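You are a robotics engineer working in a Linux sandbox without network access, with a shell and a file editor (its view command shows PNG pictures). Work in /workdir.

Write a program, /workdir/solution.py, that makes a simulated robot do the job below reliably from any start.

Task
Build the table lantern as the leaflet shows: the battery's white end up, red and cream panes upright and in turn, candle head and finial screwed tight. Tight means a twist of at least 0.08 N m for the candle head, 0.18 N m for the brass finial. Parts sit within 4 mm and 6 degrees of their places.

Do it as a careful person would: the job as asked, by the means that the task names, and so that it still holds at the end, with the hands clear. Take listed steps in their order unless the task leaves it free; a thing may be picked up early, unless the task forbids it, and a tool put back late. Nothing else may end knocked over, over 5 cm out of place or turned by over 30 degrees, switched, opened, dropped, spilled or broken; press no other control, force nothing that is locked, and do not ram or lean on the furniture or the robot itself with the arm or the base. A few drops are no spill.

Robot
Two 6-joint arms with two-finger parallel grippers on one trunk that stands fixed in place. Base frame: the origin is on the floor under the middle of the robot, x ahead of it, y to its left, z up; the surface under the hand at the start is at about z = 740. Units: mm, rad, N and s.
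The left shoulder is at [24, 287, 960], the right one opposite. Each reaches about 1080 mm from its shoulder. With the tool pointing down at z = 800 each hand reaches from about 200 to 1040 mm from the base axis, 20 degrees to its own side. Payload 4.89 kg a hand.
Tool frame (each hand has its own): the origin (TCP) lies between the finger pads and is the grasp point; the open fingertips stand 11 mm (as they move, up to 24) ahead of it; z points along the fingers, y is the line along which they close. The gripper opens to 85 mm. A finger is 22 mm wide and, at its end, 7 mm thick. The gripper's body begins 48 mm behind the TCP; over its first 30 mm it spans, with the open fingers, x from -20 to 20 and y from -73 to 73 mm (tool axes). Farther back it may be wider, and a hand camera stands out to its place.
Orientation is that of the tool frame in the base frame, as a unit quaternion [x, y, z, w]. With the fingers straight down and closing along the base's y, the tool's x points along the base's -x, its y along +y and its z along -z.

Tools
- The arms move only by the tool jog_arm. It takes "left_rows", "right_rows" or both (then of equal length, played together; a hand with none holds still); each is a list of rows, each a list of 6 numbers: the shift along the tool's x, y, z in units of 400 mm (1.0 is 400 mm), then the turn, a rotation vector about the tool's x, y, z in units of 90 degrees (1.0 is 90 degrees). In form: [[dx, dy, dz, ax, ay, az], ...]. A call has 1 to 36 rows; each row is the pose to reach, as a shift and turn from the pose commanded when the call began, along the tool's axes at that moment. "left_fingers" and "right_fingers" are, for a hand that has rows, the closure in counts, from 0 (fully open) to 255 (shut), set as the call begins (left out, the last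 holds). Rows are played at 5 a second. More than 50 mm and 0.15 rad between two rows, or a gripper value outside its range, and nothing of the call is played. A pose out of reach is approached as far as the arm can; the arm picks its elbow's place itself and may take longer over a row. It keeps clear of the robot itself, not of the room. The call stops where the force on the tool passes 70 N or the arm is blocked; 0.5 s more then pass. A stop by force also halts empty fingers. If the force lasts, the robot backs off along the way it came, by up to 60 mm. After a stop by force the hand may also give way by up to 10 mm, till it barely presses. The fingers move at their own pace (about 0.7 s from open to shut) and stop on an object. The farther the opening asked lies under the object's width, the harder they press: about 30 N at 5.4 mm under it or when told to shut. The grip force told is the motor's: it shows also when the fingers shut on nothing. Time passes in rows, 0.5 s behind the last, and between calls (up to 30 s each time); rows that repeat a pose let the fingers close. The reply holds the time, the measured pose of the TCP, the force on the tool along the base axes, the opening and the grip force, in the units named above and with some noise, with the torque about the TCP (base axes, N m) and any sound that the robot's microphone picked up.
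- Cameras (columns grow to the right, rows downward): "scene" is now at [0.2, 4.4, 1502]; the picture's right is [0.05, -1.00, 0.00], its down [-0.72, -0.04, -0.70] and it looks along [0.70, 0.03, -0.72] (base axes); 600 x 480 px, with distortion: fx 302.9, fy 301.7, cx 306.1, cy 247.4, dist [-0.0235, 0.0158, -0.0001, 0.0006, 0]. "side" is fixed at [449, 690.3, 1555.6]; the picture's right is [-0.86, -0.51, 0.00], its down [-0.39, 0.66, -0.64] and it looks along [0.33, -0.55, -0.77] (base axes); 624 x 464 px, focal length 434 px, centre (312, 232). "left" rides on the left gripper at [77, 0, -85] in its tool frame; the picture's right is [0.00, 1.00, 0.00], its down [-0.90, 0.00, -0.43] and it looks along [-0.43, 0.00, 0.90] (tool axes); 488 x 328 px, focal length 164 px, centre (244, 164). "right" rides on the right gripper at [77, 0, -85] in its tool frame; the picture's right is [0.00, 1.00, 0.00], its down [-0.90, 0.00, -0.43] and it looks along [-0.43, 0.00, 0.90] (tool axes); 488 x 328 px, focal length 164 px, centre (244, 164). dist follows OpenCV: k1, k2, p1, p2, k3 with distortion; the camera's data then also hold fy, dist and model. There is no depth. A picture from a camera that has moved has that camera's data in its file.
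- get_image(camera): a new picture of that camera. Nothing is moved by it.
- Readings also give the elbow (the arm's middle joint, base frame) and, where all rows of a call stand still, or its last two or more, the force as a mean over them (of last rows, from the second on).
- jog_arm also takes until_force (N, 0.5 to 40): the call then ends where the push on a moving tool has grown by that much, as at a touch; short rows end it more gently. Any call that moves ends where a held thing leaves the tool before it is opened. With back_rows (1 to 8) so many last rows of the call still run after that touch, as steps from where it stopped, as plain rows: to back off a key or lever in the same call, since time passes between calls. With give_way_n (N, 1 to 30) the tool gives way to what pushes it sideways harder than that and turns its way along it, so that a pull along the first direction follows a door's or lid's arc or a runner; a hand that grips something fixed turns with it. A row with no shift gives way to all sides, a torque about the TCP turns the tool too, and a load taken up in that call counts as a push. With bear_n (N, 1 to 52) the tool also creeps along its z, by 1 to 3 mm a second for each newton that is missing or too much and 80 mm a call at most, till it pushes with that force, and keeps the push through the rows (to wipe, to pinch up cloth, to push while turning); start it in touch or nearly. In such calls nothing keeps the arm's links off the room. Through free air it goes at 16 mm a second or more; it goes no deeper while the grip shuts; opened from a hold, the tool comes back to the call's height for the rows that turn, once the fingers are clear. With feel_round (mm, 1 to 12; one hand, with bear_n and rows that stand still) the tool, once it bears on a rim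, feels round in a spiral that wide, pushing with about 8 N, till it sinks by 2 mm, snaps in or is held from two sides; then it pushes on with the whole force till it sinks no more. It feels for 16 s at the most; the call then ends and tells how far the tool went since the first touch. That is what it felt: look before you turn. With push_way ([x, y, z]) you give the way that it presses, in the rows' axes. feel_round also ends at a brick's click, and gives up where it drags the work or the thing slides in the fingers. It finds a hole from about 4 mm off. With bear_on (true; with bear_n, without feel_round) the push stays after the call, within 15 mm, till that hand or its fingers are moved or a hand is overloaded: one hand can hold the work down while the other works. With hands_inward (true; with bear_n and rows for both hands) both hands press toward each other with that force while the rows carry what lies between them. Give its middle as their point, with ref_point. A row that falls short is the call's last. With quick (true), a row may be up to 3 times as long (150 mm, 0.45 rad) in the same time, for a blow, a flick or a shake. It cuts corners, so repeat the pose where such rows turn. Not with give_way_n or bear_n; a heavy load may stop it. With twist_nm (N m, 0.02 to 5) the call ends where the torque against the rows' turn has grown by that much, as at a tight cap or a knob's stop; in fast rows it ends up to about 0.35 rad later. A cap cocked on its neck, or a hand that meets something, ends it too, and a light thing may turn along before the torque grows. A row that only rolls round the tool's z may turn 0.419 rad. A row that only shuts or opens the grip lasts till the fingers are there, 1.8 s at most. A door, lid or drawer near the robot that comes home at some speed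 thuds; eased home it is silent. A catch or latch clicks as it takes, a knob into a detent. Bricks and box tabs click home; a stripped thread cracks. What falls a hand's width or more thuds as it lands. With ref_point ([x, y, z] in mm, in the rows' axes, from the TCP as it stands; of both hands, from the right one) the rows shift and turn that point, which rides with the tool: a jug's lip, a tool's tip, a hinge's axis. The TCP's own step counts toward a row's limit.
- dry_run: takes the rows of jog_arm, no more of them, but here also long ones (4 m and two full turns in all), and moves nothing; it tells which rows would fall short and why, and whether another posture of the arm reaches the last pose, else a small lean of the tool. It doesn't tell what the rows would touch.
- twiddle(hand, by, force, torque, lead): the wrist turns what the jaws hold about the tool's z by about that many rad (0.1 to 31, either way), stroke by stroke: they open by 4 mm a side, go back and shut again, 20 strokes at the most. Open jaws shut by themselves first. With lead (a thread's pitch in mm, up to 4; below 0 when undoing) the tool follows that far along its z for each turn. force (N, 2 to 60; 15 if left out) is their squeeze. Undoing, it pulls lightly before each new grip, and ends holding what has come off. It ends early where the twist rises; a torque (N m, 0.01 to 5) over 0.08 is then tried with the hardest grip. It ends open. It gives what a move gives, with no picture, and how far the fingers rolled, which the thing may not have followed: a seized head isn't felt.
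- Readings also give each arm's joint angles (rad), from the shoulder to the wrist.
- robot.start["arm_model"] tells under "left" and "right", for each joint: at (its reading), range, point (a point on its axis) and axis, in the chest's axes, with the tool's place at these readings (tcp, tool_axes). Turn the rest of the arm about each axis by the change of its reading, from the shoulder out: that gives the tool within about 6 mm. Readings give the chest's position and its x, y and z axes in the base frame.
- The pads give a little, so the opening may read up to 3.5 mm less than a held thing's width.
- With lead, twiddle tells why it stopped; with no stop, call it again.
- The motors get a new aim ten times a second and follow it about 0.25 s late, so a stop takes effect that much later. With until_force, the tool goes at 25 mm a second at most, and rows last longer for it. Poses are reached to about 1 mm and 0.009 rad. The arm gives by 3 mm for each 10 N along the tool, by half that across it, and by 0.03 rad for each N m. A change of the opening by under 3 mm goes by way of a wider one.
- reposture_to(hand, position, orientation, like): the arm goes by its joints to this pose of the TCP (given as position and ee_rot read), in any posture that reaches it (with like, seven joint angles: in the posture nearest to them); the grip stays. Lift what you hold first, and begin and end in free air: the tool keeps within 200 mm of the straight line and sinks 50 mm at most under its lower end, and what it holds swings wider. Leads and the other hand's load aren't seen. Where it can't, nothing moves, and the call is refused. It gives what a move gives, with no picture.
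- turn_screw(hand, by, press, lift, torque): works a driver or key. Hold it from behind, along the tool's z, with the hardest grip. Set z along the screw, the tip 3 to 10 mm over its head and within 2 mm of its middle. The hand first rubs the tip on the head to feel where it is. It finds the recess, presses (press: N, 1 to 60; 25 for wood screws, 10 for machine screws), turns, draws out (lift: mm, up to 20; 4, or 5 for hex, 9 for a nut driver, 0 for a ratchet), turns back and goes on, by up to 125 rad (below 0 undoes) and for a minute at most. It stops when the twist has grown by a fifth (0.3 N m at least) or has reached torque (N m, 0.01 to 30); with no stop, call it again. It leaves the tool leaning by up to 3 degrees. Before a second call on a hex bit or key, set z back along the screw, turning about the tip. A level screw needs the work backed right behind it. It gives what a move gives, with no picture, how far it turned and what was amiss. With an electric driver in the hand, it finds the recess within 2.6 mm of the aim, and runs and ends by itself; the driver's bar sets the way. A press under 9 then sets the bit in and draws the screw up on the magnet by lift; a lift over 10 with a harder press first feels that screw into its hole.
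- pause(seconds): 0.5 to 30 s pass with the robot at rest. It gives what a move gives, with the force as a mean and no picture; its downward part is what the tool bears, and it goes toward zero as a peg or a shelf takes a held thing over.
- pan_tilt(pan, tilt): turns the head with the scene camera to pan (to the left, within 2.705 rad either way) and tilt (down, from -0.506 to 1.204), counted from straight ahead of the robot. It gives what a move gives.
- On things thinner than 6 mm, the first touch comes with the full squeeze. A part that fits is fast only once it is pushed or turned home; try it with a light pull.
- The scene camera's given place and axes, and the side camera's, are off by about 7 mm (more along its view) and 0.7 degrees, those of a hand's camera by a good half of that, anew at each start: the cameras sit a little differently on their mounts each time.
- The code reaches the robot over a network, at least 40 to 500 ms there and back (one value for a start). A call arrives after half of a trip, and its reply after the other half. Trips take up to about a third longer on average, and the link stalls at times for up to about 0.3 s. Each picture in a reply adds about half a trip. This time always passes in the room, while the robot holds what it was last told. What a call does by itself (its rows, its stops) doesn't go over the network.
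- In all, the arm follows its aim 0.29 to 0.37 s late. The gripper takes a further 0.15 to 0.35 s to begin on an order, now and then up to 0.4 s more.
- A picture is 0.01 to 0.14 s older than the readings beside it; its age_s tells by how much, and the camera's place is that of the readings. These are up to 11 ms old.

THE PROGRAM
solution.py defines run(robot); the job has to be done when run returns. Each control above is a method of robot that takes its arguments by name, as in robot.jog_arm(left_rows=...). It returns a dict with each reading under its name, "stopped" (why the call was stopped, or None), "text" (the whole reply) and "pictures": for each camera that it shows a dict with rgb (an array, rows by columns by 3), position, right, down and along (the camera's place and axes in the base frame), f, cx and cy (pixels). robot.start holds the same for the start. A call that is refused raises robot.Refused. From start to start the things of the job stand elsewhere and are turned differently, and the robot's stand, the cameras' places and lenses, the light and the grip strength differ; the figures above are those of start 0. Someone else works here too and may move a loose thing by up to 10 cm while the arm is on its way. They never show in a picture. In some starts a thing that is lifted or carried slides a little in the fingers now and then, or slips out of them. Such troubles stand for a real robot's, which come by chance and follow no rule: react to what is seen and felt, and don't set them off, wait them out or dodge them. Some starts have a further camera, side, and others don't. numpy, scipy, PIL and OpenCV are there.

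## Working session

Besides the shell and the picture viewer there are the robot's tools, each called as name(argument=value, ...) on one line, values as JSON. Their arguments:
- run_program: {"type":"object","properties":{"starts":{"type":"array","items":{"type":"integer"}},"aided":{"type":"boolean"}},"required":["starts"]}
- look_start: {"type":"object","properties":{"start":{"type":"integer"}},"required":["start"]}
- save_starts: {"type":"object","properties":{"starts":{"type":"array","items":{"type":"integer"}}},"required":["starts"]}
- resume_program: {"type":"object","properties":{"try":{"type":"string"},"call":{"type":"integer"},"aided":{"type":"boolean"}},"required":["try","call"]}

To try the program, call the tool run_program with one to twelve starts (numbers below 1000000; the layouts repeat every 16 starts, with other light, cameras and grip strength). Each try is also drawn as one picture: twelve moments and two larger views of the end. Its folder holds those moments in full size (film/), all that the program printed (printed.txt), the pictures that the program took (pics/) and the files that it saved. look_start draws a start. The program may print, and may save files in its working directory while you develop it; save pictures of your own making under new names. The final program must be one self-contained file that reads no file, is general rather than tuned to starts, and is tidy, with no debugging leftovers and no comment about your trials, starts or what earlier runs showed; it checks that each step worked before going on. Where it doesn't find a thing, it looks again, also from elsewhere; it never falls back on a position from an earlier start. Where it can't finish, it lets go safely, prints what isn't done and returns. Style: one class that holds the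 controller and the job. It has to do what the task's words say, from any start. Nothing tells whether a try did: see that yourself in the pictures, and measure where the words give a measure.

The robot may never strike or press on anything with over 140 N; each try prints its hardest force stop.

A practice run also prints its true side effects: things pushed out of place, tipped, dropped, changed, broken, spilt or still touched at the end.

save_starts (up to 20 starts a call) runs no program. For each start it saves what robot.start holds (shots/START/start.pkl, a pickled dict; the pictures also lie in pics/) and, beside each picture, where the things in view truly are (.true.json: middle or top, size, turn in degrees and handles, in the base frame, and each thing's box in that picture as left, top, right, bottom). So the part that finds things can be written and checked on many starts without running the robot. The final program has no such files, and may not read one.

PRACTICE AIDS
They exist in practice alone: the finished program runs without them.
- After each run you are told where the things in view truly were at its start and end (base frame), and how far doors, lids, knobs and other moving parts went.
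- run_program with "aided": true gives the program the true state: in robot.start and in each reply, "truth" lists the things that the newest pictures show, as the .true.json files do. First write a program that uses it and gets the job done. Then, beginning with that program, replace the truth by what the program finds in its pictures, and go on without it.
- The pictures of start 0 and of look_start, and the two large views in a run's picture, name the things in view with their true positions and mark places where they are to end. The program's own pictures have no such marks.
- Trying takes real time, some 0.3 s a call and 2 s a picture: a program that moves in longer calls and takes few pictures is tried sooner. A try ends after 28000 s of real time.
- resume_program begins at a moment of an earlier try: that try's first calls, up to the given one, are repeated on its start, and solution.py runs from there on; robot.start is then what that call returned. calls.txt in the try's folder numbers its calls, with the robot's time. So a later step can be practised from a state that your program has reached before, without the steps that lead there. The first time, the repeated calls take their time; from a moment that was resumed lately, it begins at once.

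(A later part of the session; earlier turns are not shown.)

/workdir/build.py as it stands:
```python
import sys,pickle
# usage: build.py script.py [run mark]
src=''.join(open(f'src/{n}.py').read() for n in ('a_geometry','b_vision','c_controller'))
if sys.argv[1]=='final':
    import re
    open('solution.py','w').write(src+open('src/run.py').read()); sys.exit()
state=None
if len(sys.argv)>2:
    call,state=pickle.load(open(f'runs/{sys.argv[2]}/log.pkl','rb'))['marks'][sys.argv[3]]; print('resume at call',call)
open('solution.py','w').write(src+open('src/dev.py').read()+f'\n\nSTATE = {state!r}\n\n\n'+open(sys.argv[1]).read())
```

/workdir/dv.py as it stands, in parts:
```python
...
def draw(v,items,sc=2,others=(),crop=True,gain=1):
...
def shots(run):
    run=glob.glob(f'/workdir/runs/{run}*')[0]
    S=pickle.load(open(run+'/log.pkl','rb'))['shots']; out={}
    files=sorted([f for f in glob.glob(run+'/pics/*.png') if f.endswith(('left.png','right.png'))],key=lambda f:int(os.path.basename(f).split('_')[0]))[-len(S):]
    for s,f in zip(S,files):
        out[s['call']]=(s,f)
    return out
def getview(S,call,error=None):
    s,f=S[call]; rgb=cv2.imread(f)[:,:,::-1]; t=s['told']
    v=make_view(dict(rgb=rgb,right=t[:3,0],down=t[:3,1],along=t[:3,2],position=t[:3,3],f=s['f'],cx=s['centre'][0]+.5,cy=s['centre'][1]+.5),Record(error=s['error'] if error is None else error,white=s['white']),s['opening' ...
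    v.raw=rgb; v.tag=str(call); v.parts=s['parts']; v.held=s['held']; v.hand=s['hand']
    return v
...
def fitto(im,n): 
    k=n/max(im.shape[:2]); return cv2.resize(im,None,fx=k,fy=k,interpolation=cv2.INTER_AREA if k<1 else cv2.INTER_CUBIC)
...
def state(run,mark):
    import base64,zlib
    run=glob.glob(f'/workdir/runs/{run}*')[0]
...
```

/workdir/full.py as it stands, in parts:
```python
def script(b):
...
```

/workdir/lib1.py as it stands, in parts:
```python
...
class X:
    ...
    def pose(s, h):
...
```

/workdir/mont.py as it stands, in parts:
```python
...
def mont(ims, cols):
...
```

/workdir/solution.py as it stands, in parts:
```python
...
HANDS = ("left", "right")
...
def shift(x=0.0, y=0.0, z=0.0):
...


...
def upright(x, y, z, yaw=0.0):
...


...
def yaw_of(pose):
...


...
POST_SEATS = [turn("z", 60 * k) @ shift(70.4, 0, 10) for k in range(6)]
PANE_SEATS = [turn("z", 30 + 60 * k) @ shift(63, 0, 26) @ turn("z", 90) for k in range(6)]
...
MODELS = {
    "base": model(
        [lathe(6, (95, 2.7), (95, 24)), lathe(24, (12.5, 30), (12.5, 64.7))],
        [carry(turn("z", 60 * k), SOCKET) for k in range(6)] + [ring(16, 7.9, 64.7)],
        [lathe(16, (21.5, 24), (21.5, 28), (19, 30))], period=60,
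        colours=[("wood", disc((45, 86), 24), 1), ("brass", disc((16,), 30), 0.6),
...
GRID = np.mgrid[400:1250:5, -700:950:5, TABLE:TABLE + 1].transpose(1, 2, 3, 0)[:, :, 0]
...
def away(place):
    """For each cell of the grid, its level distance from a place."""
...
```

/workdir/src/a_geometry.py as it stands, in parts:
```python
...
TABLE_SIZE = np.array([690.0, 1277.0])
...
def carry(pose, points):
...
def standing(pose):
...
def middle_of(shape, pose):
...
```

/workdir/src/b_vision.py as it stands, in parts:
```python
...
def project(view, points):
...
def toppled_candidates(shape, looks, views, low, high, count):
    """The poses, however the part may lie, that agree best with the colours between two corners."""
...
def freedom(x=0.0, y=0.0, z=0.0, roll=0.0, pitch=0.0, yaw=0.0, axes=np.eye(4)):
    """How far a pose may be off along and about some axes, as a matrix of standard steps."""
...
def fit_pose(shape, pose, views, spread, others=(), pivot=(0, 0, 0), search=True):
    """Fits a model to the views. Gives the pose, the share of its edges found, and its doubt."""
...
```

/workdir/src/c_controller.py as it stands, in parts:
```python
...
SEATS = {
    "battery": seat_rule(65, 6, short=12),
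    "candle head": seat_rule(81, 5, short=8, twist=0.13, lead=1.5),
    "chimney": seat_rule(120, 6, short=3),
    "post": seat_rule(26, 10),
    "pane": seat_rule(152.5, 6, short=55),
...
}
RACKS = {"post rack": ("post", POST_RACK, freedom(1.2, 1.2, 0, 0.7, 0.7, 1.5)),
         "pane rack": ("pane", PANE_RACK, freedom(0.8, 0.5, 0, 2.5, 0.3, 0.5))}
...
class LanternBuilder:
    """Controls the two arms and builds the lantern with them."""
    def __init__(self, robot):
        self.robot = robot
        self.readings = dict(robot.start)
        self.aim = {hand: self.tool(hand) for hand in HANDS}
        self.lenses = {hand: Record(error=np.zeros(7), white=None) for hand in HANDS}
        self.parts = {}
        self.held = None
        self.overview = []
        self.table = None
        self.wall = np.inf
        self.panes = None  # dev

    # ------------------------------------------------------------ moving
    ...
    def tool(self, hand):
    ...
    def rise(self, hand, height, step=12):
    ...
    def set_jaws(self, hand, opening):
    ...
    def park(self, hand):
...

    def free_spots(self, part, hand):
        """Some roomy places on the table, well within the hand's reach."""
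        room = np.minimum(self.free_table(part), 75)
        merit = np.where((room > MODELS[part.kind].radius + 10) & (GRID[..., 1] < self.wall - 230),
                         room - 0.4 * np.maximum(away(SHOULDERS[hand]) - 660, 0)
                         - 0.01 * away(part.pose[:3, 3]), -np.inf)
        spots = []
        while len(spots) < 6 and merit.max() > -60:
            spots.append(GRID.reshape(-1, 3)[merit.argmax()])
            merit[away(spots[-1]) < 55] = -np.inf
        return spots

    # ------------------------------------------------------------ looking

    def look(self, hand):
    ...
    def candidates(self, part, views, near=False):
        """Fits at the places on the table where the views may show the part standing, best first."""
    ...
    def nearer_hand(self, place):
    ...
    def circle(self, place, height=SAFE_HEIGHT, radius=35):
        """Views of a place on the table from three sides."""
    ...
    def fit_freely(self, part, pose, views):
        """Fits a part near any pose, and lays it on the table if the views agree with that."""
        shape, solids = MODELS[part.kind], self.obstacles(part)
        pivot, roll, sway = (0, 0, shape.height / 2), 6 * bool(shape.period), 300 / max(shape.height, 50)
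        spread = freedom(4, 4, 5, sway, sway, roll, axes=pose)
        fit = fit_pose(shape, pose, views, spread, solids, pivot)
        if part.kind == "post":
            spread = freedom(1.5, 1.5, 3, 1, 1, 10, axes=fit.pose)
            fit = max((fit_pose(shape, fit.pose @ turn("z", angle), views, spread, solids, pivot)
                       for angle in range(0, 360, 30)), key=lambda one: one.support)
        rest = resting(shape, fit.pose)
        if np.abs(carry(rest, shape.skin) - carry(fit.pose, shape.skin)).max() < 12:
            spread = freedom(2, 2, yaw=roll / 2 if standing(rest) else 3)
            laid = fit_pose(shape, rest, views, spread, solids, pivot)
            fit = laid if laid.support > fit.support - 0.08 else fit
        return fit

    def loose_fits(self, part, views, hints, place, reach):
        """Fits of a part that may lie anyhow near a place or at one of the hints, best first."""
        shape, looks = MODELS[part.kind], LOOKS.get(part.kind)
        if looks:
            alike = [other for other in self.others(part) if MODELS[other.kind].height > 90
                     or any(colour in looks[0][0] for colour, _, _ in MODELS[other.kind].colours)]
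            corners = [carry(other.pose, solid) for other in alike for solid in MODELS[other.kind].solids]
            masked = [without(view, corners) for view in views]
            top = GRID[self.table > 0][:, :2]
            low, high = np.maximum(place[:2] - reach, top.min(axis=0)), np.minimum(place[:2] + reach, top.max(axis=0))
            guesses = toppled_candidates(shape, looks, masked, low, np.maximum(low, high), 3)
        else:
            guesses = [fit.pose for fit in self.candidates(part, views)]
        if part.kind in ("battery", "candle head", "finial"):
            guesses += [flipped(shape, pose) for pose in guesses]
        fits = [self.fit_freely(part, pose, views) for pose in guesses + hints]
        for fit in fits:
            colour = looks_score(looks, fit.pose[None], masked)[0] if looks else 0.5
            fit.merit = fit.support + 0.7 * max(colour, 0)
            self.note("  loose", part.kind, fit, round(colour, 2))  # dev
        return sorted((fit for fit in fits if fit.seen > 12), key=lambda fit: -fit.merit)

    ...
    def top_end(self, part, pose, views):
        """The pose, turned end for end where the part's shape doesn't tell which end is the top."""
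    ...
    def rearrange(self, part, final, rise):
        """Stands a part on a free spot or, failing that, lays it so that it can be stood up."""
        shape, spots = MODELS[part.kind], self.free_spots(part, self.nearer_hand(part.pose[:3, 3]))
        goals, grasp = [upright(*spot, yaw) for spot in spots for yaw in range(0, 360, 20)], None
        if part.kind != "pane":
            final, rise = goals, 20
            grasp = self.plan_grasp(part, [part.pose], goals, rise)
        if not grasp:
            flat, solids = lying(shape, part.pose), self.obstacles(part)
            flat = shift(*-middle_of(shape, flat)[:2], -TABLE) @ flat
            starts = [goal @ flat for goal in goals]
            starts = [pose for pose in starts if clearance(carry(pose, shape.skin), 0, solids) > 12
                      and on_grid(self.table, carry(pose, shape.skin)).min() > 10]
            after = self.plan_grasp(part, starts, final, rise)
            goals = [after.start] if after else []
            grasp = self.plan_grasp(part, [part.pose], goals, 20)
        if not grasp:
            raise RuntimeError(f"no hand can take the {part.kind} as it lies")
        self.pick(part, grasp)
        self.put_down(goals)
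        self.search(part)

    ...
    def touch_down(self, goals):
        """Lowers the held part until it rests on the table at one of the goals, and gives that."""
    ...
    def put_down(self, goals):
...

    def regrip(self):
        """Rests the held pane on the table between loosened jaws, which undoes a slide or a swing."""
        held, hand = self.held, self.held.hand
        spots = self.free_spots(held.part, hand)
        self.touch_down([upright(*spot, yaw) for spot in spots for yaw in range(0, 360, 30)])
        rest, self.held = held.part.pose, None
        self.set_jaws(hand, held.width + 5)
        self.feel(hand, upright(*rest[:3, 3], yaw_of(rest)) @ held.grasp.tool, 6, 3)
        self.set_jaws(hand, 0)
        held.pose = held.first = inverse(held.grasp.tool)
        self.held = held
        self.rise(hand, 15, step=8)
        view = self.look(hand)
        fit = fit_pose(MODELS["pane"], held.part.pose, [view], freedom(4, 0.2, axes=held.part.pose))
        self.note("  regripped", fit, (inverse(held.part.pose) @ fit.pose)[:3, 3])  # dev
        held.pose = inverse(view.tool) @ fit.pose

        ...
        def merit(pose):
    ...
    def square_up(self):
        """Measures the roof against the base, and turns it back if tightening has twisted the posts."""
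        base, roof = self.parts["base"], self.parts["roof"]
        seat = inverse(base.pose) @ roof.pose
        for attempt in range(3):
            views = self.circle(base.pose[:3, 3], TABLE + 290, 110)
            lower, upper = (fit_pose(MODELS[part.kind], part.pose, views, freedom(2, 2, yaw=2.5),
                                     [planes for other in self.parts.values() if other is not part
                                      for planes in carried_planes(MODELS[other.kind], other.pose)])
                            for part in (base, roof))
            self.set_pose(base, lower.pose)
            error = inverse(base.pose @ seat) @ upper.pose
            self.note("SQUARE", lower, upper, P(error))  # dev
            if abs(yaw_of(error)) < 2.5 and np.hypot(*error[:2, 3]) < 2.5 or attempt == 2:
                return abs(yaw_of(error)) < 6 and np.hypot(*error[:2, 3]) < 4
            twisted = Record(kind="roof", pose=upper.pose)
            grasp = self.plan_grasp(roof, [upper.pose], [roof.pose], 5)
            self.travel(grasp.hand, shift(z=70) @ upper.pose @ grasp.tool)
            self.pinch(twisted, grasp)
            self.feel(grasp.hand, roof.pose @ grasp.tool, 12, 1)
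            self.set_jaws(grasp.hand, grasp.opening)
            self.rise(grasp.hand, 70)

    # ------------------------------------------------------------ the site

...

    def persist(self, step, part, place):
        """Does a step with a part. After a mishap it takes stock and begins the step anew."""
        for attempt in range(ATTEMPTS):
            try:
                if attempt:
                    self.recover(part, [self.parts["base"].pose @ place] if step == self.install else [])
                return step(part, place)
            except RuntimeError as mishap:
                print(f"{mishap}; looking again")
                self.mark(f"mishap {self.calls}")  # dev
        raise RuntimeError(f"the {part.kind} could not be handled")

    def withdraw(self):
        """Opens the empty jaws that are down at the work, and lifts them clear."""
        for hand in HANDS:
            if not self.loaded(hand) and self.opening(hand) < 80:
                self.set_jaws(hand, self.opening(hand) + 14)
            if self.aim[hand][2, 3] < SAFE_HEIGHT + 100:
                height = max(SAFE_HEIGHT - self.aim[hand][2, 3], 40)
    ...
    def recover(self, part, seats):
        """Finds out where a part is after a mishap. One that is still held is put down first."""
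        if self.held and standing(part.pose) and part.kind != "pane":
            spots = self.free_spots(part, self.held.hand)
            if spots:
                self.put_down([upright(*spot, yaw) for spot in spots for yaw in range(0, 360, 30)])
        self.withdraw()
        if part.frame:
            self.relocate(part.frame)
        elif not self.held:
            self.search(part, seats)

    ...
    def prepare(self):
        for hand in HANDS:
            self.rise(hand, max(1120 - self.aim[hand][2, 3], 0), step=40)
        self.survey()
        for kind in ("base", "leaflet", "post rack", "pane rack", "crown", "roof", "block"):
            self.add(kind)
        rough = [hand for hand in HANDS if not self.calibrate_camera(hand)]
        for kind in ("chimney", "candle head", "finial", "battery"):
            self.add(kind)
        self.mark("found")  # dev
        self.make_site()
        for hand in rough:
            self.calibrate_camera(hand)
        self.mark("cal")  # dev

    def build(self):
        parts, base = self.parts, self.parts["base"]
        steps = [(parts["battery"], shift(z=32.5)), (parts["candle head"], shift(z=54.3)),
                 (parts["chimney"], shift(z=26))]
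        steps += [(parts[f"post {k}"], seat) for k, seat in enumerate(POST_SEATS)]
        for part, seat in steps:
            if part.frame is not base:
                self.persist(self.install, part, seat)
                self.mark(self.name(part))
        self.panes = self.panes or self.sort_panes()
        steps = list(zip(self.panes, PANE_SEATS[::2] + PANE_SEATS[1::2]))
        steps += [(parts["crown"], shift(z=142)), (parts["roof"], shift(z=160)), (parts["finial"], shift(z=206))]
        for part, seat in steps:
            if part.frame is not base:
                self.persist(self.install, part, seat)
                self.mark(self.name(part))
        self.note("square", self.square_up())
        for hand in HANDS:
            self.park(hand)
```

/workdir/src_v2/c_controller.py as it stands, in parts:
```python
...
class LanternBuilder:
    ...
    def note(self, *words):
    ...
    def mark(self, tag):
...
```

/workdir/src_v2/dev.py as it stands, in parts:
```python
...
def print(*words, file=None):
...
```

```bash
cd /workdir; cat src/dev.py; cat full.py; cat dv.py; cat lg.py; cat sv.py; cat t21.py; cat s6.py; ls runs
```

```text
import pickle, base64, zlib, traceback, time
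np.set_printoptions(suppress=True, linewidth=200, precision=2)


LOG = open('log.txt', 'w', buffering=1)
_print = print


def print(*words, file=None):
    _print(*words, file=LOG)
    if file is None:
        _print(*words)


def P(p):
    return f"({p[0,3]:.1f},{p[1,3]:.1f},{p[2,3]:.1f} y{yaw_of(p):.1f} l{lean_of(p):.1f})"


class Dev(LanternBuilder):
    def __init__(self, robot):
        self.calls = 0; self.shots = []; self.marks = {}
        LanternBuilder.__init__(self, robot)

    def note(self, *words):
        print(f"[{self.calls}]", *[(f"{P(w.pose)} s{w.support:.2f} n{w.seen:.0f}" if isinstance(w, Record) else w) for w in words], file=LOG)

    def call(self, control, **arguments):
        self.calls += 1
        reply = LanternBuilder.call(self, control, **arguments)
        extra = [l for l in reply['text'].split('\n') if l.strip() and not l.startswith(('left_', 'right_', 'time_s', 'chest', 'head pan', 'left joints', 'right joints', 'truth'))]
        if reply.get('stopped') or control != 'jog_arm' or any('sound' in l.lower() or 'heard' in l.lower() for l in extra):
            self.note('    <', control, ' | '.join(extra).replace('the force on the tool changed by as much as was asked; the commanded pose now lies on the row\'s line, as far along as the tool got', 'touch')[:400])
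        return reply

    def look(self, hand):
        self.calls += 1
        reply = self.robot.get_image(camera=hand)
        view = make_view(reply["pictures"][hand], self.lenses[hand], self.opening(hand))
        if self.held and self.held.hand == hand:
            self.set_pose(self.held.part, view.tool @ self.held.pose)
        self.shots.append(dict(truth=reply.get('truth'), call=self.calls, hand=hand, told=view.told, f=view.f, centre=view.centre, opening=self.opening(hand),
                               error=self.lenses[hand].error.copy(), white=self.lenses[hand].white,
                               held=self.held and (self.name(self.held.part), self.held.hand, self.held.pose.copy()),
                               parts={n: (p.kind, p.pose.copy(), p.frame and self.name(p.frame)) for n, p in self.parts.items()}))
        return view

    def name(self, part):
        return next(n for n, p in self.parts.items() if p is part)

    def mark(self, tag):
        state = {k: v for k, v in vars(self).items() if k not in ('robot', 'readings', 'shots', 'marks', 'overview')}
        self.marks[tag] = (self.calls, base64.b64encode(zlib.compress(pickle.dumps(state))).decode())
        self.note('MARK', tag, 't', self.readings['time_s'])

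    def restore(self, blob):
        vars(self).update(pickle.loads(zlib.decompress(base64.b64decode(blob))))
        self.overview = []
        self.aim = {hand: self.tool(hand) for hand in HANDS}

    def dump(self):
        pickle.dump(dict(shots=self.shots, marks=self.marks), open('log.pkl', 'wb'))


def run(robot):
    b = Dev(robot)
    if STATE:
        b.restore(STATE)
    try:
        script(b)
        print('DONE', b.calls, 'cpu', round(time.process_time()))
    except Exception:
        print(traceback.format_exc(), file=LOG); print('FAILED', b.calls, traceback.format_exc().strip().split('\n')[-1])
    b.dump()
def script(b):
    if not STATE:
        b.prepare()
    b.build()
import pickle,time,sys
exec(open('/workdir/src/a_geometry.py').read()); exec(open('/workdir/src/b_vision.py').read())
from mont import mont
import truth
np.set_printoptions(suppress=True,linewidth=200,precision=2)
def load(run,lenses=None):
    L=lenses or {h:Record(error=np.zeros(7),white=None) for h in HANDS}
    out=[]
    for s in pickle.load(open(f'/workdir/runs/{run}/shots.pkl','rb')):
        if s['cam'] in L:
            v=make_view(s,L[s['cam']],s[s['cam']+'_grip_width']); v.tag=s['tag']; v.raw=s['rgb']; out.append(v)
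    return out,L
def draw(v,items,sc=2,others=(),crop=True,gain=1):
    im=cv2.resize((np.asarray(v.raw)[:,:,::-1]*float(gain)).clip(0,255).astype(np.uint8),None,fx=sc,fy=sc,interpolation=cv2.INTER_CUBIC); al=[]
    for kind,pose in items:
        e=visible_edges(MODELS[kind] if isinstance(kind,str) else kind,pose,v,others)
        if not len(e.points): continue
        off,sh=edge_offsets(e,1.5); al.append(e.pixels)
        for p,o,s in zip((e.pixels+.5)*sc-.5,off,sh):
            cv2.circle(im,(int(p[0]*16),int(p[1]*16)),14,(0,255,0) if abs(o)<.9 and s>.25 else (255,0,255),-1,cv2.LINE_AA,4)
    if crop and al:
        al=np.concatenate(al); lo=np.maximum(al.min(0)-12,0)*sc; hi=(al.max(0)+12)*sc
        im=im[int(lo[1]):int(hi[1]),int(lo[0]):int(hi[0])].copy()
    cv2.putText(im,v.tag,(3,14),0,.45,(0,255,255),1)
    return im
def P(p): return f"({p[0,3]:.1f},{p[1,3]:.1f},{p[2,3]:.1f} y{yaw_of(p):.1f} l{lean_of(p):.1f})"
exec(open('/workdir/src/c_controller.py').read())
import glob,os
def shots(run):
    run=glob.glob(f'/workdir/runs/{run}*')[0]
    S=pickle.load(open(run+'/log.pkl','rb'))['shots']; out={}
    files=sorted([f for f in glob.glob(run+'/pics/*.png') if f.endswith(('left.png','right.png'))],key=lambda f:int(os.path.basename(f).split('_')[0]))[-len(S):]
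    for s,f in zip(S,files):
        out[s['call']]=(s,f)
    return out
def getview(S,call,error=None):
    s,f=S[call]; rgb=cv2.imread(f)[:,:,::-1]; t=s['told']
    v=make_view(dict(rgb=rgb,right=t[:3,0],down=t[:3,1],along=t[:3,2],position=t[:3,3],f=s['f'],cx=s['centre'][0]+.5,cy=s['centre'][1]+.5),Record(error=s['error'] if error is None else error,white=s['white']),s['opening'])
    v.raw=rgb; v.tag=str(call); v.parts=s['parts']; v.held=s['held']; v.hand=s['hand']
    return v
def solids(v,*but): return [pl for n,(k,p,f) in v.parts.items() if n not in but and f not in but for pl in carried_planes(MODELS[k],p)]
def fitto(im,n): 
    k=n/max(im.shape[:2]); return cv2.resize(im,None,fx=k,fy=k,interpolation=cv2.INTER_AREA if k<1 else cv2.INTER_CUBIC)
def shapefit(build,p0,sig,pose,views,others=None):
    p=np.array(p0,float); n=len(p)
    for it,reach in enumerate((4,3,2.5,2,1.5,1.5,1.5)):
        sh=build(p); N=np.diag(np.r_[1/np.array(sig,float)**2,.01,.01,10]); g=np.r_[(np.array(p0)-p)/np.array(sig,float)**2,0,0,0]
        res=[]
        for v in views:
            e=visible_edges(sh,pose,v,others(v) if others else [])
            if not len(e.points): continue
            off,s=edge_offsets(e,reach); J=edge_jacobians(e,pose[:3,3])[0]
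            loc=carry(inverse(pose),e.points); idx=np.argmin(np.linalg.norm(loc[:,None]-sh.points[None],axis=2),axis=1)
            cols=[]
            for k in range(n):
                q=p.copy(); q[k]+=.002; s2=build(q)
                if len(s2.points)!=len(sh.points): q[k]-=.004; s2=build(q); d=(sh.points-s2.points)[idx]/.002
                else: d=(s2.points-sh.points)[idx]/.002
                cols.append((J[:,:3]*(d@pose[:3,:3].T)).sum(1))
            A=np.c_[np.array(cols).T,J[:,(0,1,5)]]; w=e.weight*s/(1+(off/(.3*reach))**2)/.36
            N+=A.T@(A*w[:,None]); g+=A.T@(off*w); res.append(np.sqrt((w*off**2).sum()/w.sum()))
        st=np.linalg.solve(N,g); p+=st[:n]; pose=nudged(pose,np.array([st[n],st[n+1],0,0,0,st[n+2]]),pose[:3,3])
    print(p,np.sqrt(np.diag(np.linalg.inv(N)))[:n],P(pose),np.array(res))
    return build(p),pose
def state(run,mark):
    import base64,zlib
    run=glob.glob(f'/workdir/runs/{run}*')[0]
    call,blob=pickle.load(open(run+'/log.pkl','rb'))['marks'][mark]
    b=LanternBuilder.__new__(LanternBuilder); vars(b).update(pickle.loads(zlib.decompress(base64.b64decode(blob))))
    b.note=lambda *w: print(*[(f"{P(x.pose)} s{x.support:.2f} n{x.seen:.0f}" if isinstance(x,Record) else x) for x in w])
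    return b
import sys,glob,re
# lg.py run : condensed log
for r in sorted(glob.glob(f'/workdir/runs/{sys.argv[1]}*')):
    print('==',r); L=open(r+'/log.txt').read().split('\n'); out=[]
    for l in L:
        m=re.search(r'in hand (\S+) (\S+) \[(.*?)\]',l)
        if m and (abs(float(m[1]))>1.6 or float(m[2])<0.6): out.append(l[:150])
        m=re.search(r'track .* s(\S+) n(\d+) \[\s*(\S+)\s+(\S+)\s*\]',l)
        if m and int(m[2])>0 and (float(m[1])<0.6 or abs(float(m[3]))>6 or abs(float(m[4]))>6): out.append(l)
        m=re.search(r'DOWN .*? (\d+) (True|False)',l)
        if m and m[1]!='0': out.append(l)
        m=re.search(r'SEATED .* (\S+) (\S+)$',l)
        if m and (abs(float(m[1]))>2.3 or float(m[2])<0.5): out.append(l)
        if re.search(r'again|FAILED|DONE|left the tool|sound|calibrated|park |site |NOTE|blocked|70 N|not done',l): out.append(l[:220])
    print('\n'.join(out))
# sv.py run calls... : montage of logged pictures with model overlay
from dv import *
S=shots(sys.argv[1]); ims=[]; args=sys.argv[2:]
names=[a for a in args if not a.lstrip('-').replace('.','').isdigit()]; calls=[int(a) for a in args if a.isdigit()]
for c in calls:
    v=getview(S,c)
    items=[(k,p) for n,(k,p,f) in v.parts.items() if n in names or k in names]
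    if v.held and 'held' in names: items.append((v.parts[v.held[0]][0],v.tool@v.held[2]))
    im=draw(v,items,3,crop='crop' in names,gain=1.6 if 'gain' in names else 1)
    if 'mid' in names: im=im[3*40:3*300,3*114:3*374].copy(); cv2.putText(im,str(c),(3,24),0,.9,(0,255,255),2)
    ims.append(fitto(im,700 if len(calls)<=2 else 500 if len(calls)<=6 else 380))
cv2.imwrite('v/a.png',mont(ims,2 if len(calls)<=2 else 3 if len(calls)<=6 else 4))
from dv import *
b=state('023','end'); S=shots('023')
corner=np.array([535,-380]); b.table=np.minimum(GRID[..., :2] - corner, corner + TABLE_SIZE - GRID[..., :2]).min(axis=-1); b.wall=912
b.parts['block']=Record(kind='block',pose=upright(733,656,740),frame=None)
for name,calls in (('post 0',(306,308,310)),('pane 0',(313,315,317)),('pane 5',(320,322,324)),('chimney',(327,329,331)),('candle head',(336,338,340)),('battery',(345,347,349))):
    part=b.parts[name]; part.pose=np.eye(4)
for name,calls in (('post 0',(306,308,310)),('pane 0',(313,315,317)),('pane 5',(320,322,324)),('chimney',(327,329,331)),('candle head',(336,338,340)),('battery',(345,347,349))):
    if len(sys.argv)>1 and name not in sys.argv[1:]: continue
    part=b.parts[name]
    for cs,reach in ((calls,320),(sorted(S)[-5:],2000)):
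        views=[getview(S,c) for c in cs]; t=time.time()
        fits=b.loose_fits(part,views,[],views[1].tool[:3,3],reach)
        print('>>',name,round(time.time()-t,1),fits and (middle_of(MODELS[part.kind],fits[0].pose),P(b.top_end(part,fits[0].pose,views)),round(fits[0].merit,2)))
        if reach<1000 and fits: keep=fits[0].pose
    part.pose=keep
def script(b):
    free = b.free_table([])
    left = away(SHOULDERS["left"]); right = away(SHOULDERS["right"])
    spots = []
    for name in ("post 0", "pane 0", "pane 5", "chimney", "candle head", "battery", "finial"):
        part = b.parts[name]
        cost = -np.minimum(free, 90) + 5 * np.maximum(np.minimum(left, right) - 760, 0)
        spot = GRID.reshape(-1, 3)[cost.argmin()]
        free = np.minimum(free, away(spot) - 70)
        b.note("spot", name, spot, cost.min())
        try:
            if part.frame is None:
                b.relocate(part)
            b.pick(part, upright(*spot), 40)
        except RuntimeError as e:
            print(name, e); b.held = None; continue
        hand = b.held.hand
        place = b.best_seat(upright(*spot), 40)
        goal = shift(z=25) @ place @ inverse(b.held.pose)
        b.travel(hand, goal)
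        axis = "x" if part.kind == "pane" else "y"
        mid = goal @ b.held.pose @ shift(z=MODELS[part.kind].height / 4)
        goal = shift(z=15) @ mid @ turn(axis, 50 if part.kind == "finial" else 35) @ inverse(mid) @ goal
        try:
            b.glide(hand, within_reach(hand, goal))
        except RuntimeError as e:
            print(name, e)
        b.held = None
        b.set_jaws(hand, 85)
        b.glide(hand, within_reach(hand, shift(*goal[:2, 3], TABLE + 230) @ downward(yaw_of(goal))))
        part.pose = upright(2000, 0, 0)
        spots.append((name, spot))
    for name, spot in spots:
        hand = b.nearer_hand(spot)
        heading = posture(hand, shift(*spot) @ downward()).heading
        for yaw in (-100, 0, 100):
            pose = shift(*spot[:2], TABLE + 200) @ downward(heading + yaw) @ shift(x=30)
            b.travel(hand, within_reach(hand, pose))
            b.look(hand)
            b.note("view", name, yaw)
    b.survey()
    b.mark("end")
002_start1
003_start0
004_start0
005_start0
006_start0
007_start16
007_start17
007_start18
007_start19
007_start20
007_start21
007_start22
007_start23
008_start0
009_start0
010_start0
011_start0
012_start0
013_start0
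014_start0
015_start0
016_start0
017_start0
018_start0
019_start0
020_start0
021_start17
021_start18
022_start19
022_start20
022_start21
022_start22
022_start23
022_start24
022_start25
022_start26
023_start22
```

```bash
cd /workdir; python3 - <<'EOF'
import re
s=open('src/c_controller.py').read()
a=s.index("    def build(self):")
s=s[:a]+'''    def build(self):
        """Sets the parts in, in the leaflet's order."""
        for kind, height in (("battery", 32.5), ("candle head", 54.3), ("chimney", 26)):
            self.persist(self.install, self.parts[kind], shift(z=height))
        for number, seat in enumerate(POST_SEATS):
            self.persist(self.install, self.parts[f"post {number}"], seat)
        for pane, seat in zip(self.sort_panes(), PANE_SEATS[::2] + PANE_SEATS[1::2]):
            self.persist(self.install, pane, seat)
        for kind, height in (("crown", 142), ("roof", 160), ("finial", 206)):
            self.persist(self.install, self.parts[kind], shift(z=height))
        self.square_up()

    def finish(self):
        """Puts down whatever is still held, and takes both hands clear."""
        try:
            if self.held:
                self.put_aside()
            self.withdraw()
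            for hand in HANDS:
                self.park(hand)
        except (RuntimeError, self.robot.Refused) as trouble:
            print(f"The hands could not be parked: {trouble}.")

    def work(self):
        try:
            self.prepare()
            self.build()
            print("The lantern is built.")
        except (RuntimeError, LookupError, self.robot.Refused) as trouble:
            self.note("TROUBLE", traceback.format_exc())  # dev
            fitted = [part.kind for part in self.parts.values() if part.frame and part.frame.kind == "base"]
            missing = [f"{count - fitted.count(kind)} x {kind}" for kind, count in CONTENTS.items()
                       if fitted.count(kind) < count]
            print(f"Not finished: {trouble}. Not set in: {', '.join(missing) or 'nothing'}.")
        self.finish()
'''
s=s.replace('''        self.panes = None  # dev\n''','')
s=s.replace('''RACKS = {"post rack"''','''CONTENTS = {kind: 6 if kind in ("post", "pane") else 1 for kind in SEATS}
RACKS = {"post rack"''')
s=s.replace('''            if abs(yaw_of(error)) < 2.5 and np.hypot(*error[:2, 3]) < 2.5 or attempt == 2:
                return abs(yaw_of(error)) < 6 and np.hypot(*error[:2, 3]) < 4
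''','''            turned, shifted = abs(yaw_of(error)), np.hypot(*error[:2, 3])
            if max(turned, shifted) < 2.5 or attempt == 2 and turned < 6 and shifted < 4:
                return
''')
s=s.replace('''            self.set_jaws(grasp.hand, grasp.opening)
            self.rise(grasp.hand, 70)
''','''            self.set_jaws(grasp.hand, grasp.opening)
            self.rise(grasp.hand, 70)
        raise RuntimeError("the roof does not sit square above the base")
''')
s=s.replace('''        if self.held and standing(part.pose) and part.kind != "pane":
            spots = self.free_spots(part, self.held.hand)
            if spots:
                self.put_down([upright(*spot, yaw) for spot in spots for yaw in range(0, 360, 30)])
''','''        if self.held and standing(part.pose) and part.kind != "pane":
            self.put_aside()
''')
s=s.replace('''    def regrip(self):
        """Rests the held pane on the table between loosened jaws, which undoes a slide or a swing."""
        held, hand = self.held, self.held.hand
        spots = self.free_spots(held.part, hand)
        self.touch_down([upright(*spot, yaw) for spot in spots for yaw in range(0, 360, 30)])
''','''    def put_aside(self):
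        self.put_down(self.free_places(self.held.part, self.held.hand))

    def regrip(self):
        """Rests the held pane on the table between loosened jaws, which undoes a slide or a swing."""
        held, hand = self.held, self.held.hand
        self.touch_down(self.free_places(held.part, hand))
''')
s=s.replace('''    def free_spots(self, part, hand):
        """Some roomy places on the table, well within the hand's reach."""''','''    def free_places(self, part, hand):
        """Upright poses at some roomy places on the table, well within the hand's reach."""''')
s=s.replace('''        while len(spots) < 6 and merit.max() > -60:
            spots.append(GRID.reshape(-1, 3)[merit.argmax()])
            merit[away(spots[-1]) < 55] = -np.inf
        return spots
''','''        while len(spots) < 6 and merit.max() > -60:
            spots.append(GRID.reshape(-1, 3)[merit.argmax()])
            merit[away(spots[-1]) < 55] = -np.inf
        if not spots:
            raise RuntimeError(f"there is no room for the {part.kind} on the table")
        return [upright(*spot, yaw) for spot in spots for yaw in range(0, 360, 20)]
''')
s=s.replace('''        shape, spots = MODELS[part.kind], self.free_spots(part, self.nearer_hand(part.pose[:3, 3]))
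        goals, grasp = [upright(*spot, yaw) for spot in spots for yaw in range(0, 360, 20)], None
''','''        shape, grasp = MODELS[part.kind], None
        goals = self.free_places(part, self.nearer_hand(part.pose[:3, 3]))
''')
s=s.replace("fit = laid if laid.support > fit.support - 0.08 else fit","fit = laid if laid.support > fit.support - 0.25 else fit")
s=s.replace('''        if looks:
            alike =''','''        guesses = [fit.pose for fit in self.candidates(part, views)[:2]] if part.kind not in ("post", "pane") else []
        if looks:
            alike =''')
s=s.replace('''            guesses = toppled_candidates(shape, looks, masked, low, np.maximum(low, high), 3)
        else:
            guesses = [fit.pose for fit in self.candidates(part, views)]
''','''            guesses += toppled_candidates(shape, looks, masked, low, np.maximum(low, high), 3)
''')
open('src/c_controller.py','w').write(s)
open('src/run.py','w').write('''

def run(robot):
    LanternBuilder(robot).work()
''')
d=open('src/dev.py').read()
d=d.replace('''    def name(self, part):''','''    def persist(self, step, part, place):
        if step == self.install and part.frame is self.parts["base"]:
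            return
        LanternBuilder.persist(self, step, part, place)
        if step == self.install:
            self.mark(self.name(part))

    def sort_panes(self):
        self.panes = self.panes or LanternBuilder.sort_panes(self)
        return self.panes

    def prepare(self):
        if not self.prepared:
            LanternBuilder.prepare(self)
            self.prepared = True
            self.mark("cal")

    def name(self, part):''').replace("self.calls = 0; self.shots = []","self.panes = None; self.prepared = False; self.calls = 0; self.shots = []")
open('src/dev.py','w').write(d)
s=open('src/c_controller.py').read().replace('''        self.mark("cal")  # dev\n''','')
open('src/c_controller.py','w').write(s)
open('full.py','w').write("def script(b):\n    b.work()\n")
b=open('build.py').read().replace("""    import re
    open('solution.py','w').write(src+open('src/run.py').read()); sys.exit()""","""    src=''.join(l for l in src.splitlines(True) if not l.rstrip().endswith('# dev'))
    open('solution.py','w').write(src+open('src/run.py').read()); sys.exit()""")
open('build.py','w').write(b)
EOF
grep -n "free_spots" src/*.py; python3 build.py final; python3 -c "import solution"; python3 -m pyflakes solution.py 2>&1 | head; timeout 550 python3 t21.py 2>&1 | grep -v candidate
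```

```text
python3.13: No module named pyflakes
  loose post (632.4,712.4,747.9 y3.3 l90.0) s0.86 n214 0.89
  loose post (805.4,630.5,749.1 y-58.1 l90.0) s0.14 n143 0.26
>> post 0 9.7 (array([703.37, 716.49, 747.88]), '(774.4,720.5,747.9 y-176.7 l90.0)', np.float64(1.48))
  loose post (631.8,714.0,747.9 y2.6 l90.0) s0.86 n171 0.6
  loose post (713.8,233.4,736.8 y93.8 l88.9) s0.45 n201 0.34
  loose post (691.8,217.8,749.1 y139.0 l90.0) s0.32 n217 0.4
>> post 0 22.1 (array([702.82, 717.14, 747.88]), '(773.8,720.3,747.9 y-177.4 l90.0)', np.float64(1.28))
  loose pane (720.5,239.6,742.0 y-17.4 l90.0) s0.85 n345 0.53
  loose pane (665.3,266.2,742.0 y-52.4 l90.0) s0.77 n369 0.47
  loose pane (642.5,203.8,742.0 y-74.7 l90.0) s0.10 n363 0.39
>> pane 0 4.4 (array([719.61, 177.07, 742.  ]), '(720.5,239.6,742.0 y-17.4 l90.0)', np.float64(1.22))
  loose pane (733.7,369.6,742.0 y154.6 l90.0) s0.86 n474 0.62
  loose pane (719.3,239.7,742.0 y7.0 l90.0) s0.62 n459 0.42
  loose pane (636.0,395.1,742.0 y90.3 l90.0) s0.58 n332 0.17
>> pane 0 6.5 (array([699.23, 317.46, 742.  ]), '(733.7,369.6,742.0 y154.6 l90.0)', np.float64(1.29))
  loose pane (770.0,310.7,742.0 y-90.3 l90.0) s0.13 n364 0.32
  loose pane (737.2,374.4,742.0 y83.0 l90.0) s0.71 n362 0.41
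  loose pane (730.3,265.2,742.0 y148.8 l90.0) s0.11 n376 0.17
>> pane 5 4.4 (array([702.7 , 322.25, 742.  ]), '(737.2,374.4,742.0 y83.0 l90.0)', np.float64(0.99))
  loose pane (733.7,369.6,742.0 y116.3 l90.0) s0.85 n474 0.62
  loose pane (783.2,297.4,742.0 y117.3 l90.0) s0.10 n388 0.16
  loose pane (764.4,331.6,742.0 y-165.1 l90.0) s0.30 n469 0.33
>> pane 5 7.4 (array([699.24, 317.48, 742.  ]), '(733.7,369.6,742.0 y116.3 l90.0)', np.float64(1.28))
  loose chimney (686.9,795.0,740.0 y-0.0 l0.0) s0.86 n159 -0.01
  loose chimney (709.0,760.1,839.5 y36.2 l180.0) s0.21 n123 0.11
  loose chimney (659.8,678.0,766.3 y-88.5 l90.0) s0.16 n137 0.12
  loose chimney (642.9,756.1,766.2 y-25.8 l57.1) s0.30 n183 0.14
>> chimney 6.5 (array([686.88, 795.01, 789.75]), '(686.9,795.0,740.0 y-0.0 l0.0)', np.float64(0.86))
  loose chimney (686.7,795.6,740.0 y-0.0 l0.0) s0.91 n101 0.2
  loose chimney (1079.8,417.3,740.0 y0.0 l0.0) s0.72 n27 0.08
  loose chimney (1181.0,-194.9,799.4 y-71.9 l117.9) s0.37 n62 0.26
  loose chimney (686.7,795.2,839.5 y-74.6 l180.0) s0.88 n82 0.23
  loose chimney (1217.3,427.3,781.2 y88.3 l98.7) s0.41 n35 0.4
>> chimney 9.4 (array([686.74, 795.56, 789.75]), '(686.7,795.6,740.0 y-0.0 l0.0)', np.float64(1.05))
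  loose candle head (798.0,-234.6,740.0 y-0.0 l0.0) s0.39 n91 0.58
  loose candle head (940.4,2.5,740.0 y0.0 l0.0) s0.34 n16 0.15
  loose candle head (815.6,-229.7,756.9 y16.2 l90.0) s0.83 n88 0.33
  loose candle head (782.6,-228.6,741.3 y35.1 l44.9) s0.55 n93 0.51
  loose candle head (792.6,-242.9,788.5 y101.5 l142.5) s0.42 n99 0.28
  loose candle head (799.2,-235.0,804.0 y179.9 l180.0) s0.30 n95 0.38
  loose candle head (935.4,-2.8,804.0 y179.9 l180.0) s0.36 n23 0.15
  loose candle head (749.5,-254.6,768.9 y166.7 l103.6) s0.27 n90 -0.01
  loose candle head (816.0,-244.9,794.5 y-144.1 l135.7) s0.34 n103 0.4
  loose candle head (801.8,-212.2,731.3 y-77.6 l39.4) s0.40 n91 0.31
>> candle head 7.9 (array([ 784.9 , -238.6 ,  756.85]), '(815.6,-229.7,756.9 y16.2 l90.0)', np.float64(1.06))
  loose candle head (794.9,-223.4,740.0 y0.0 l0.0) s0.50 n72 0.36
  loose candle head (535.9,515.1,740.0 y0.0 l0.0) s0.38 n62 -0.0
  loose candle head (808.6,-231.2,756.5 y159.4 l66.3) s0.66 n75 0.62
  loose candle head (783.3,-213.5,776.5 y140.2 l124.3) s0.60 n77 0.56
  loose candle head (815.2,-228.9,756.9 y-164.0 l90.0) s0.84 n71 0.5
  loose candle head (789.8,-223.5,804.0 y-179.8 l180.0) s0.36 n73 0.28
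  loose candle head (535.8,518.4,804.0 y-179.9 l180.0) s0.35 n75 -0.02
  loose candle head (761.2,-237.1,776.5 y-21.9 l124.3) s0.41 n72 0.19
  loose candle head (820.4,-250.2,734.8 y-42.4 l47.2) s0.60 n76 0.25
  loose candle head (745.9,-255.3,744.7 y-29.1 l76.7) s0.60 n40 -0.1
>> candle head 12.1 (array([ 784.41, -237.74,  756.85]), '(815.2,-228.9,756.9 y-164.0 l90.0)', np.float64(1.19))
  loose battery (584.0,179.7,740.0 y-0.0 l0.0) s0.93 n115 0.22
  loose battery (584.0,179.8,740.0 y-39.9 l0.0) s0.94 n114 0.25
  loose battery (601.4,207.8,746.9 y58.9 l90.0) s0.35 n116 0.15
  loose battery (623.6,193.3,746.9 y18.4 l90.0) s0.39 n115 -0.05
  loose battery (583.9,179.8,788.0 y-179.9 l180.0) s0.89 n113 -0.04
  loose battery (583.9,179.8,788.0 y140.1 l180.0) s0.88 n112 -0.04
  loose battery (572.2,156.1,746.9 y62.5 l90.0) s0.34 n116 0.08
  loose battery (557.5,173.7,746.9 y-170.7 l90.0) s0.35 n114 0.15
>> battery 8.0 (array([583.96, 179.75, 764.  ]), '(584.0,179.8,740.0 y-39.9 l0.0)', np.float64(1.12))
  loose battery (583.6,179.8,740.0 y0.0 l0.0) s0.91 n188 0.21
  loose battery (583.5,179.9,788.0 y-179.9 l180.0) s0.90 n186 -0.0
>> battery 6.5 (array([583.57, 179.81, 764.  ]), '(583.6,179.8,740.0 y0.0 l0.0)', np.float64(1.05))
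```

```bash
cd /workdir; python3 sv.py 023 313 315 317 320 322 324 gain >/dev/null; cp v/a.png v/b.png;  python3 sv.py 023 327 329 331 336 338 340 gain
```

```text
(no output)
```

View /workdir/v/b.png

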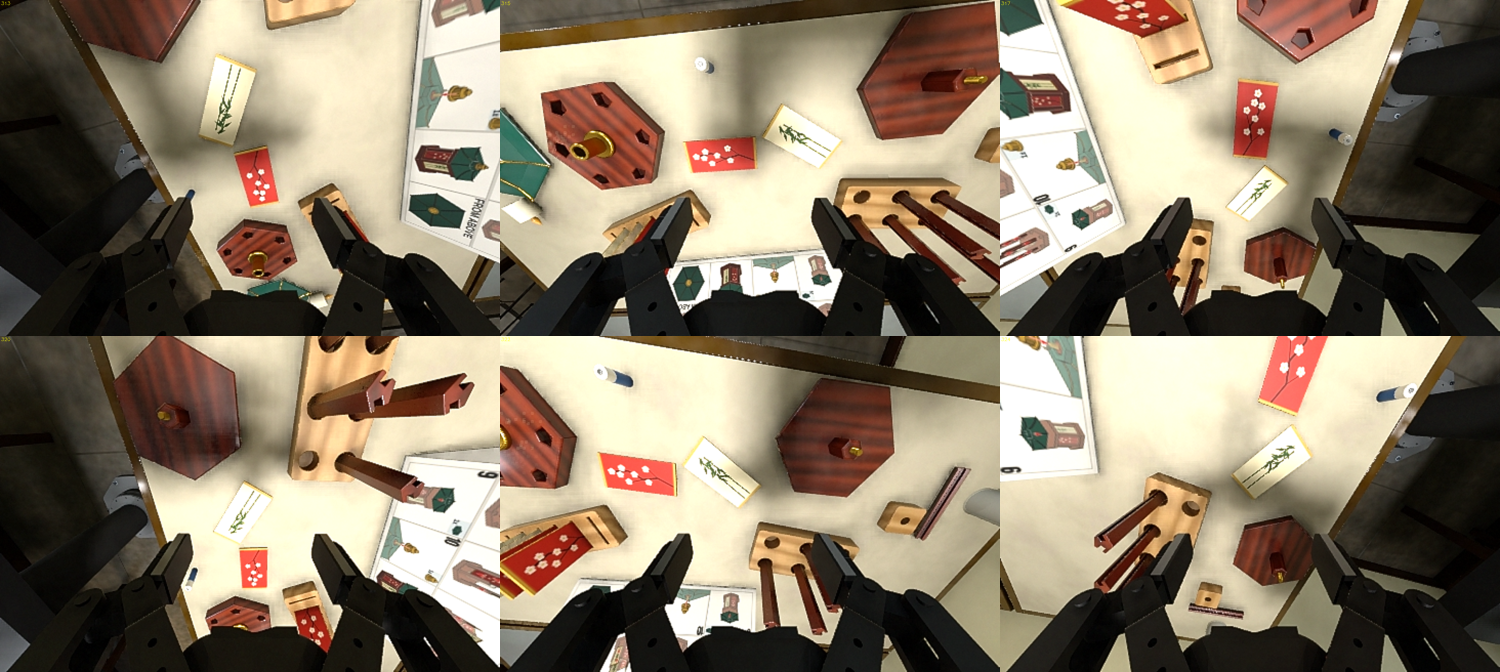

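View /workdir/v/a.png

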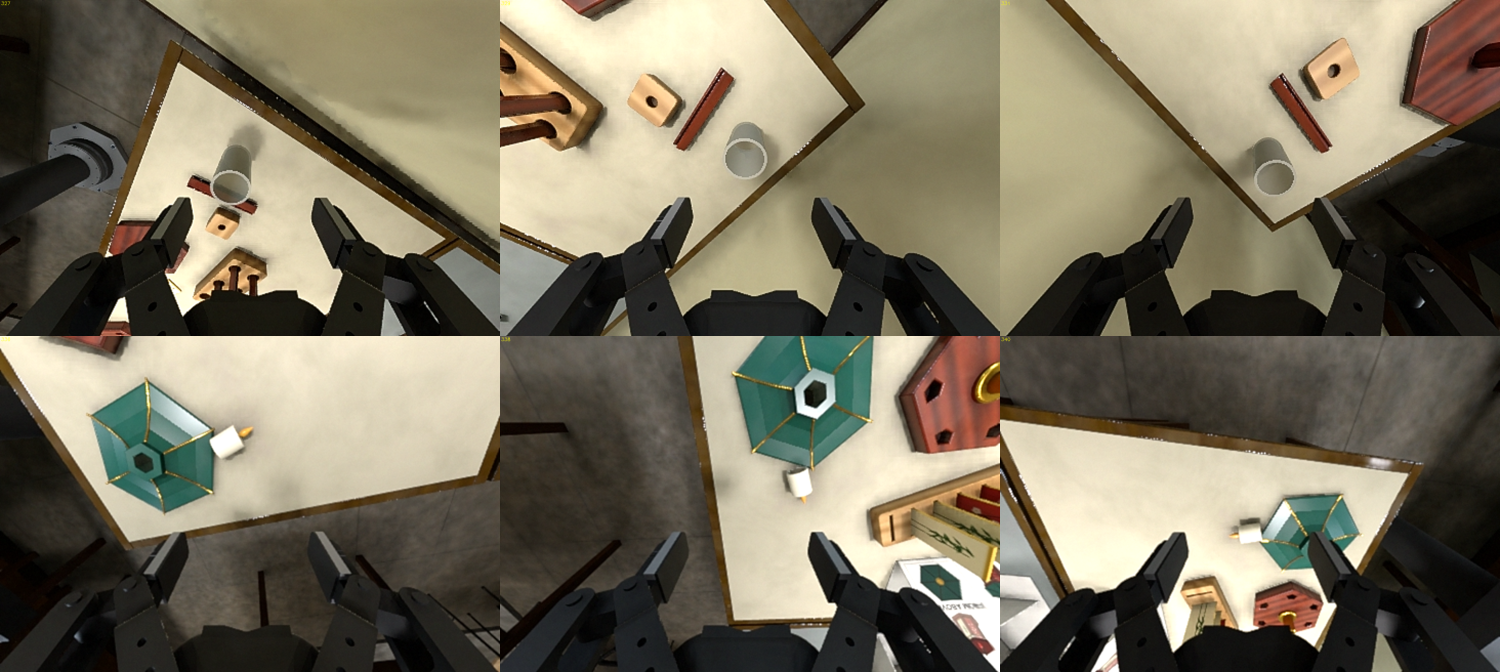

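```bash
cd /workdir; python3 - <<'EOF'
s=open('src/c_controller.py').read()
s=s.replace('''            spread = freedom(2, 2, yaw=roll / 2 if standing(rest) else 3)
            laid = fit_pose(shape, rest, views, spread, solids, pivot)
''','''            laid = max((fit_pose(shape, rest, views, freedom(size, size, yaw=roll / 2 if standing(rest) else 3),
                                 solids, pivot) for size in (2, 6)), key=lambda one: one.support)
''')
open('src/c_controller.py','w').write(s)
EOF
cat > t22.py <<'EOF'
from dv import *
b=state('023','end'); S=shots('023')
corner=np.array([535,-380]); b.table=np.minimum(GRID[..., :2] - corner, corner + TABLE_SIZE - GRID[..., :2]).min(axis=-1); b.wall=912
b.parts['block']=Record(kind='block',pose=upright(733,656,740),frame=None)
for n in ('post 0','pane 0','pane 5','chimney','candle head','battery'): b.parts[n].pose=np.eye(4)
ims=[]
for name,calls in (('pane 0',(313,315,317)),('pane 5',(320,322,324))):
    part=b.parts[name]
    views=[getview(S,c) for c in calls]
    fits=b.loose_fits(part,views,[],views[1].tool[:3,3],320)
    part.pose=b.top_end(part,fits[0].pose,views)
    print(name,middle_of(MODELS['pane'],part.pose),fits[0].support)
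    v=views[1]; im=draw(v,[('pane',part.pose)],3,crop=False,gain=1.5)
    p=(project(v,carry(part.pose,(0,0,135)))*3).astype(int); cv2.circle(im,tuple(int(x) for x in p),8,(255,0,0),-1)
    ims.append(fitto(im,740))
cv2.imwrite('v/a.png',mont(ims,2))
EOF
python3 t22.py
```

```text
  loose pane (720.4,239.6,742.0 y-17.4 l90.0) s0.85 n345 0.53
  loose pane (665.3,266.2,742.0 y-52.4 l90.0) s0.77 n369 0.47
  loose pane (624.9,204.8,742.0 y-75.4 l90.0) s0.41 n365 0.24
pane 0 [719.6 177.1 742. ] 0.8517026694186239
  loose pane (770.0,310.5,742.0 y-90.1 l90.0) s0.14 n364 0.3
  loose pane (737.2,374.4,742.0 y83.0 l90.0) s0.71 n362 0.41
  loose pane (730.5,265.0,742.0 y148.7 l90.0) s0.11 n376 0.15
pane 5 [702.69 322.25 742.  ] 0.7091919561418197
```

View /workdir/v/a.png

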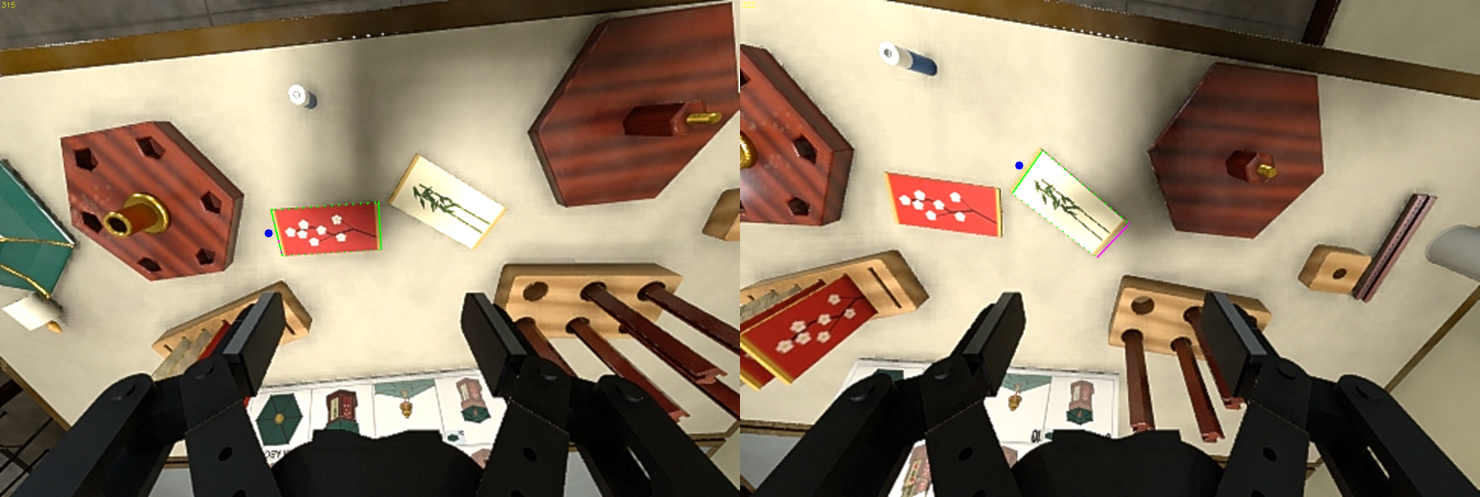

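```bash
cd /workdir; python3 - <<'EOF'
s=open('src/c_controller.py').read()
s=s.replace('''            laid = max((fit_pose(shape, rest, views, freedom(size, size, yaw=roll / 2 if standing(rest) else 3),
                                 solids, pivot) for size in (2, 6)), key=lambda one: one.support)
''','''            spread = freedom(2.5, 2.5, yaw=roll / 2 if standing(rest) else 3)
            laid = fit_pose(shape, rest, views, spread, solids, pivot)
            if part.kind == "pane" and not standing(rest):
                laid = max((fit_pose(shape, laid.pose @ shift(z=rail), views, spread, solids, pivot, False)
                            for rail in (0, -5.5, 5.5)), key=lambda one: one.support)
''')
open('src/c_controller.py','w').write(s)
EOF
python3 t22.py; python3 build.py full.py
```

```text
  loose pane (720.5,239.6,742.0 y-17.4 l90.0) s0.85 n345 0.53
  loose pane (665.3,266.2,742.0 y-52.4 l90.0) s0.77 n369 0.47
  loose pane (635.7,204.0,742.0 y-74.7 l90.0) s0.14 n364 0.27
pane 0 [719.6  177.08 742.  ] 0.8472759298453761
  loose pane (776.1,310.6,742.0 y-90.3 l90.0) s0.15 n363 0.28
  loose pane (734.4,370.1,742.0 y82.9 l90.0) s0.80 n362 0.39
  loose pane (730.5,265.1,742.0 y148.7 l90.0) s0.11 n376 0.16
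pane 5 [699.85 318.05 742.  ] 0.7972777222328353
```

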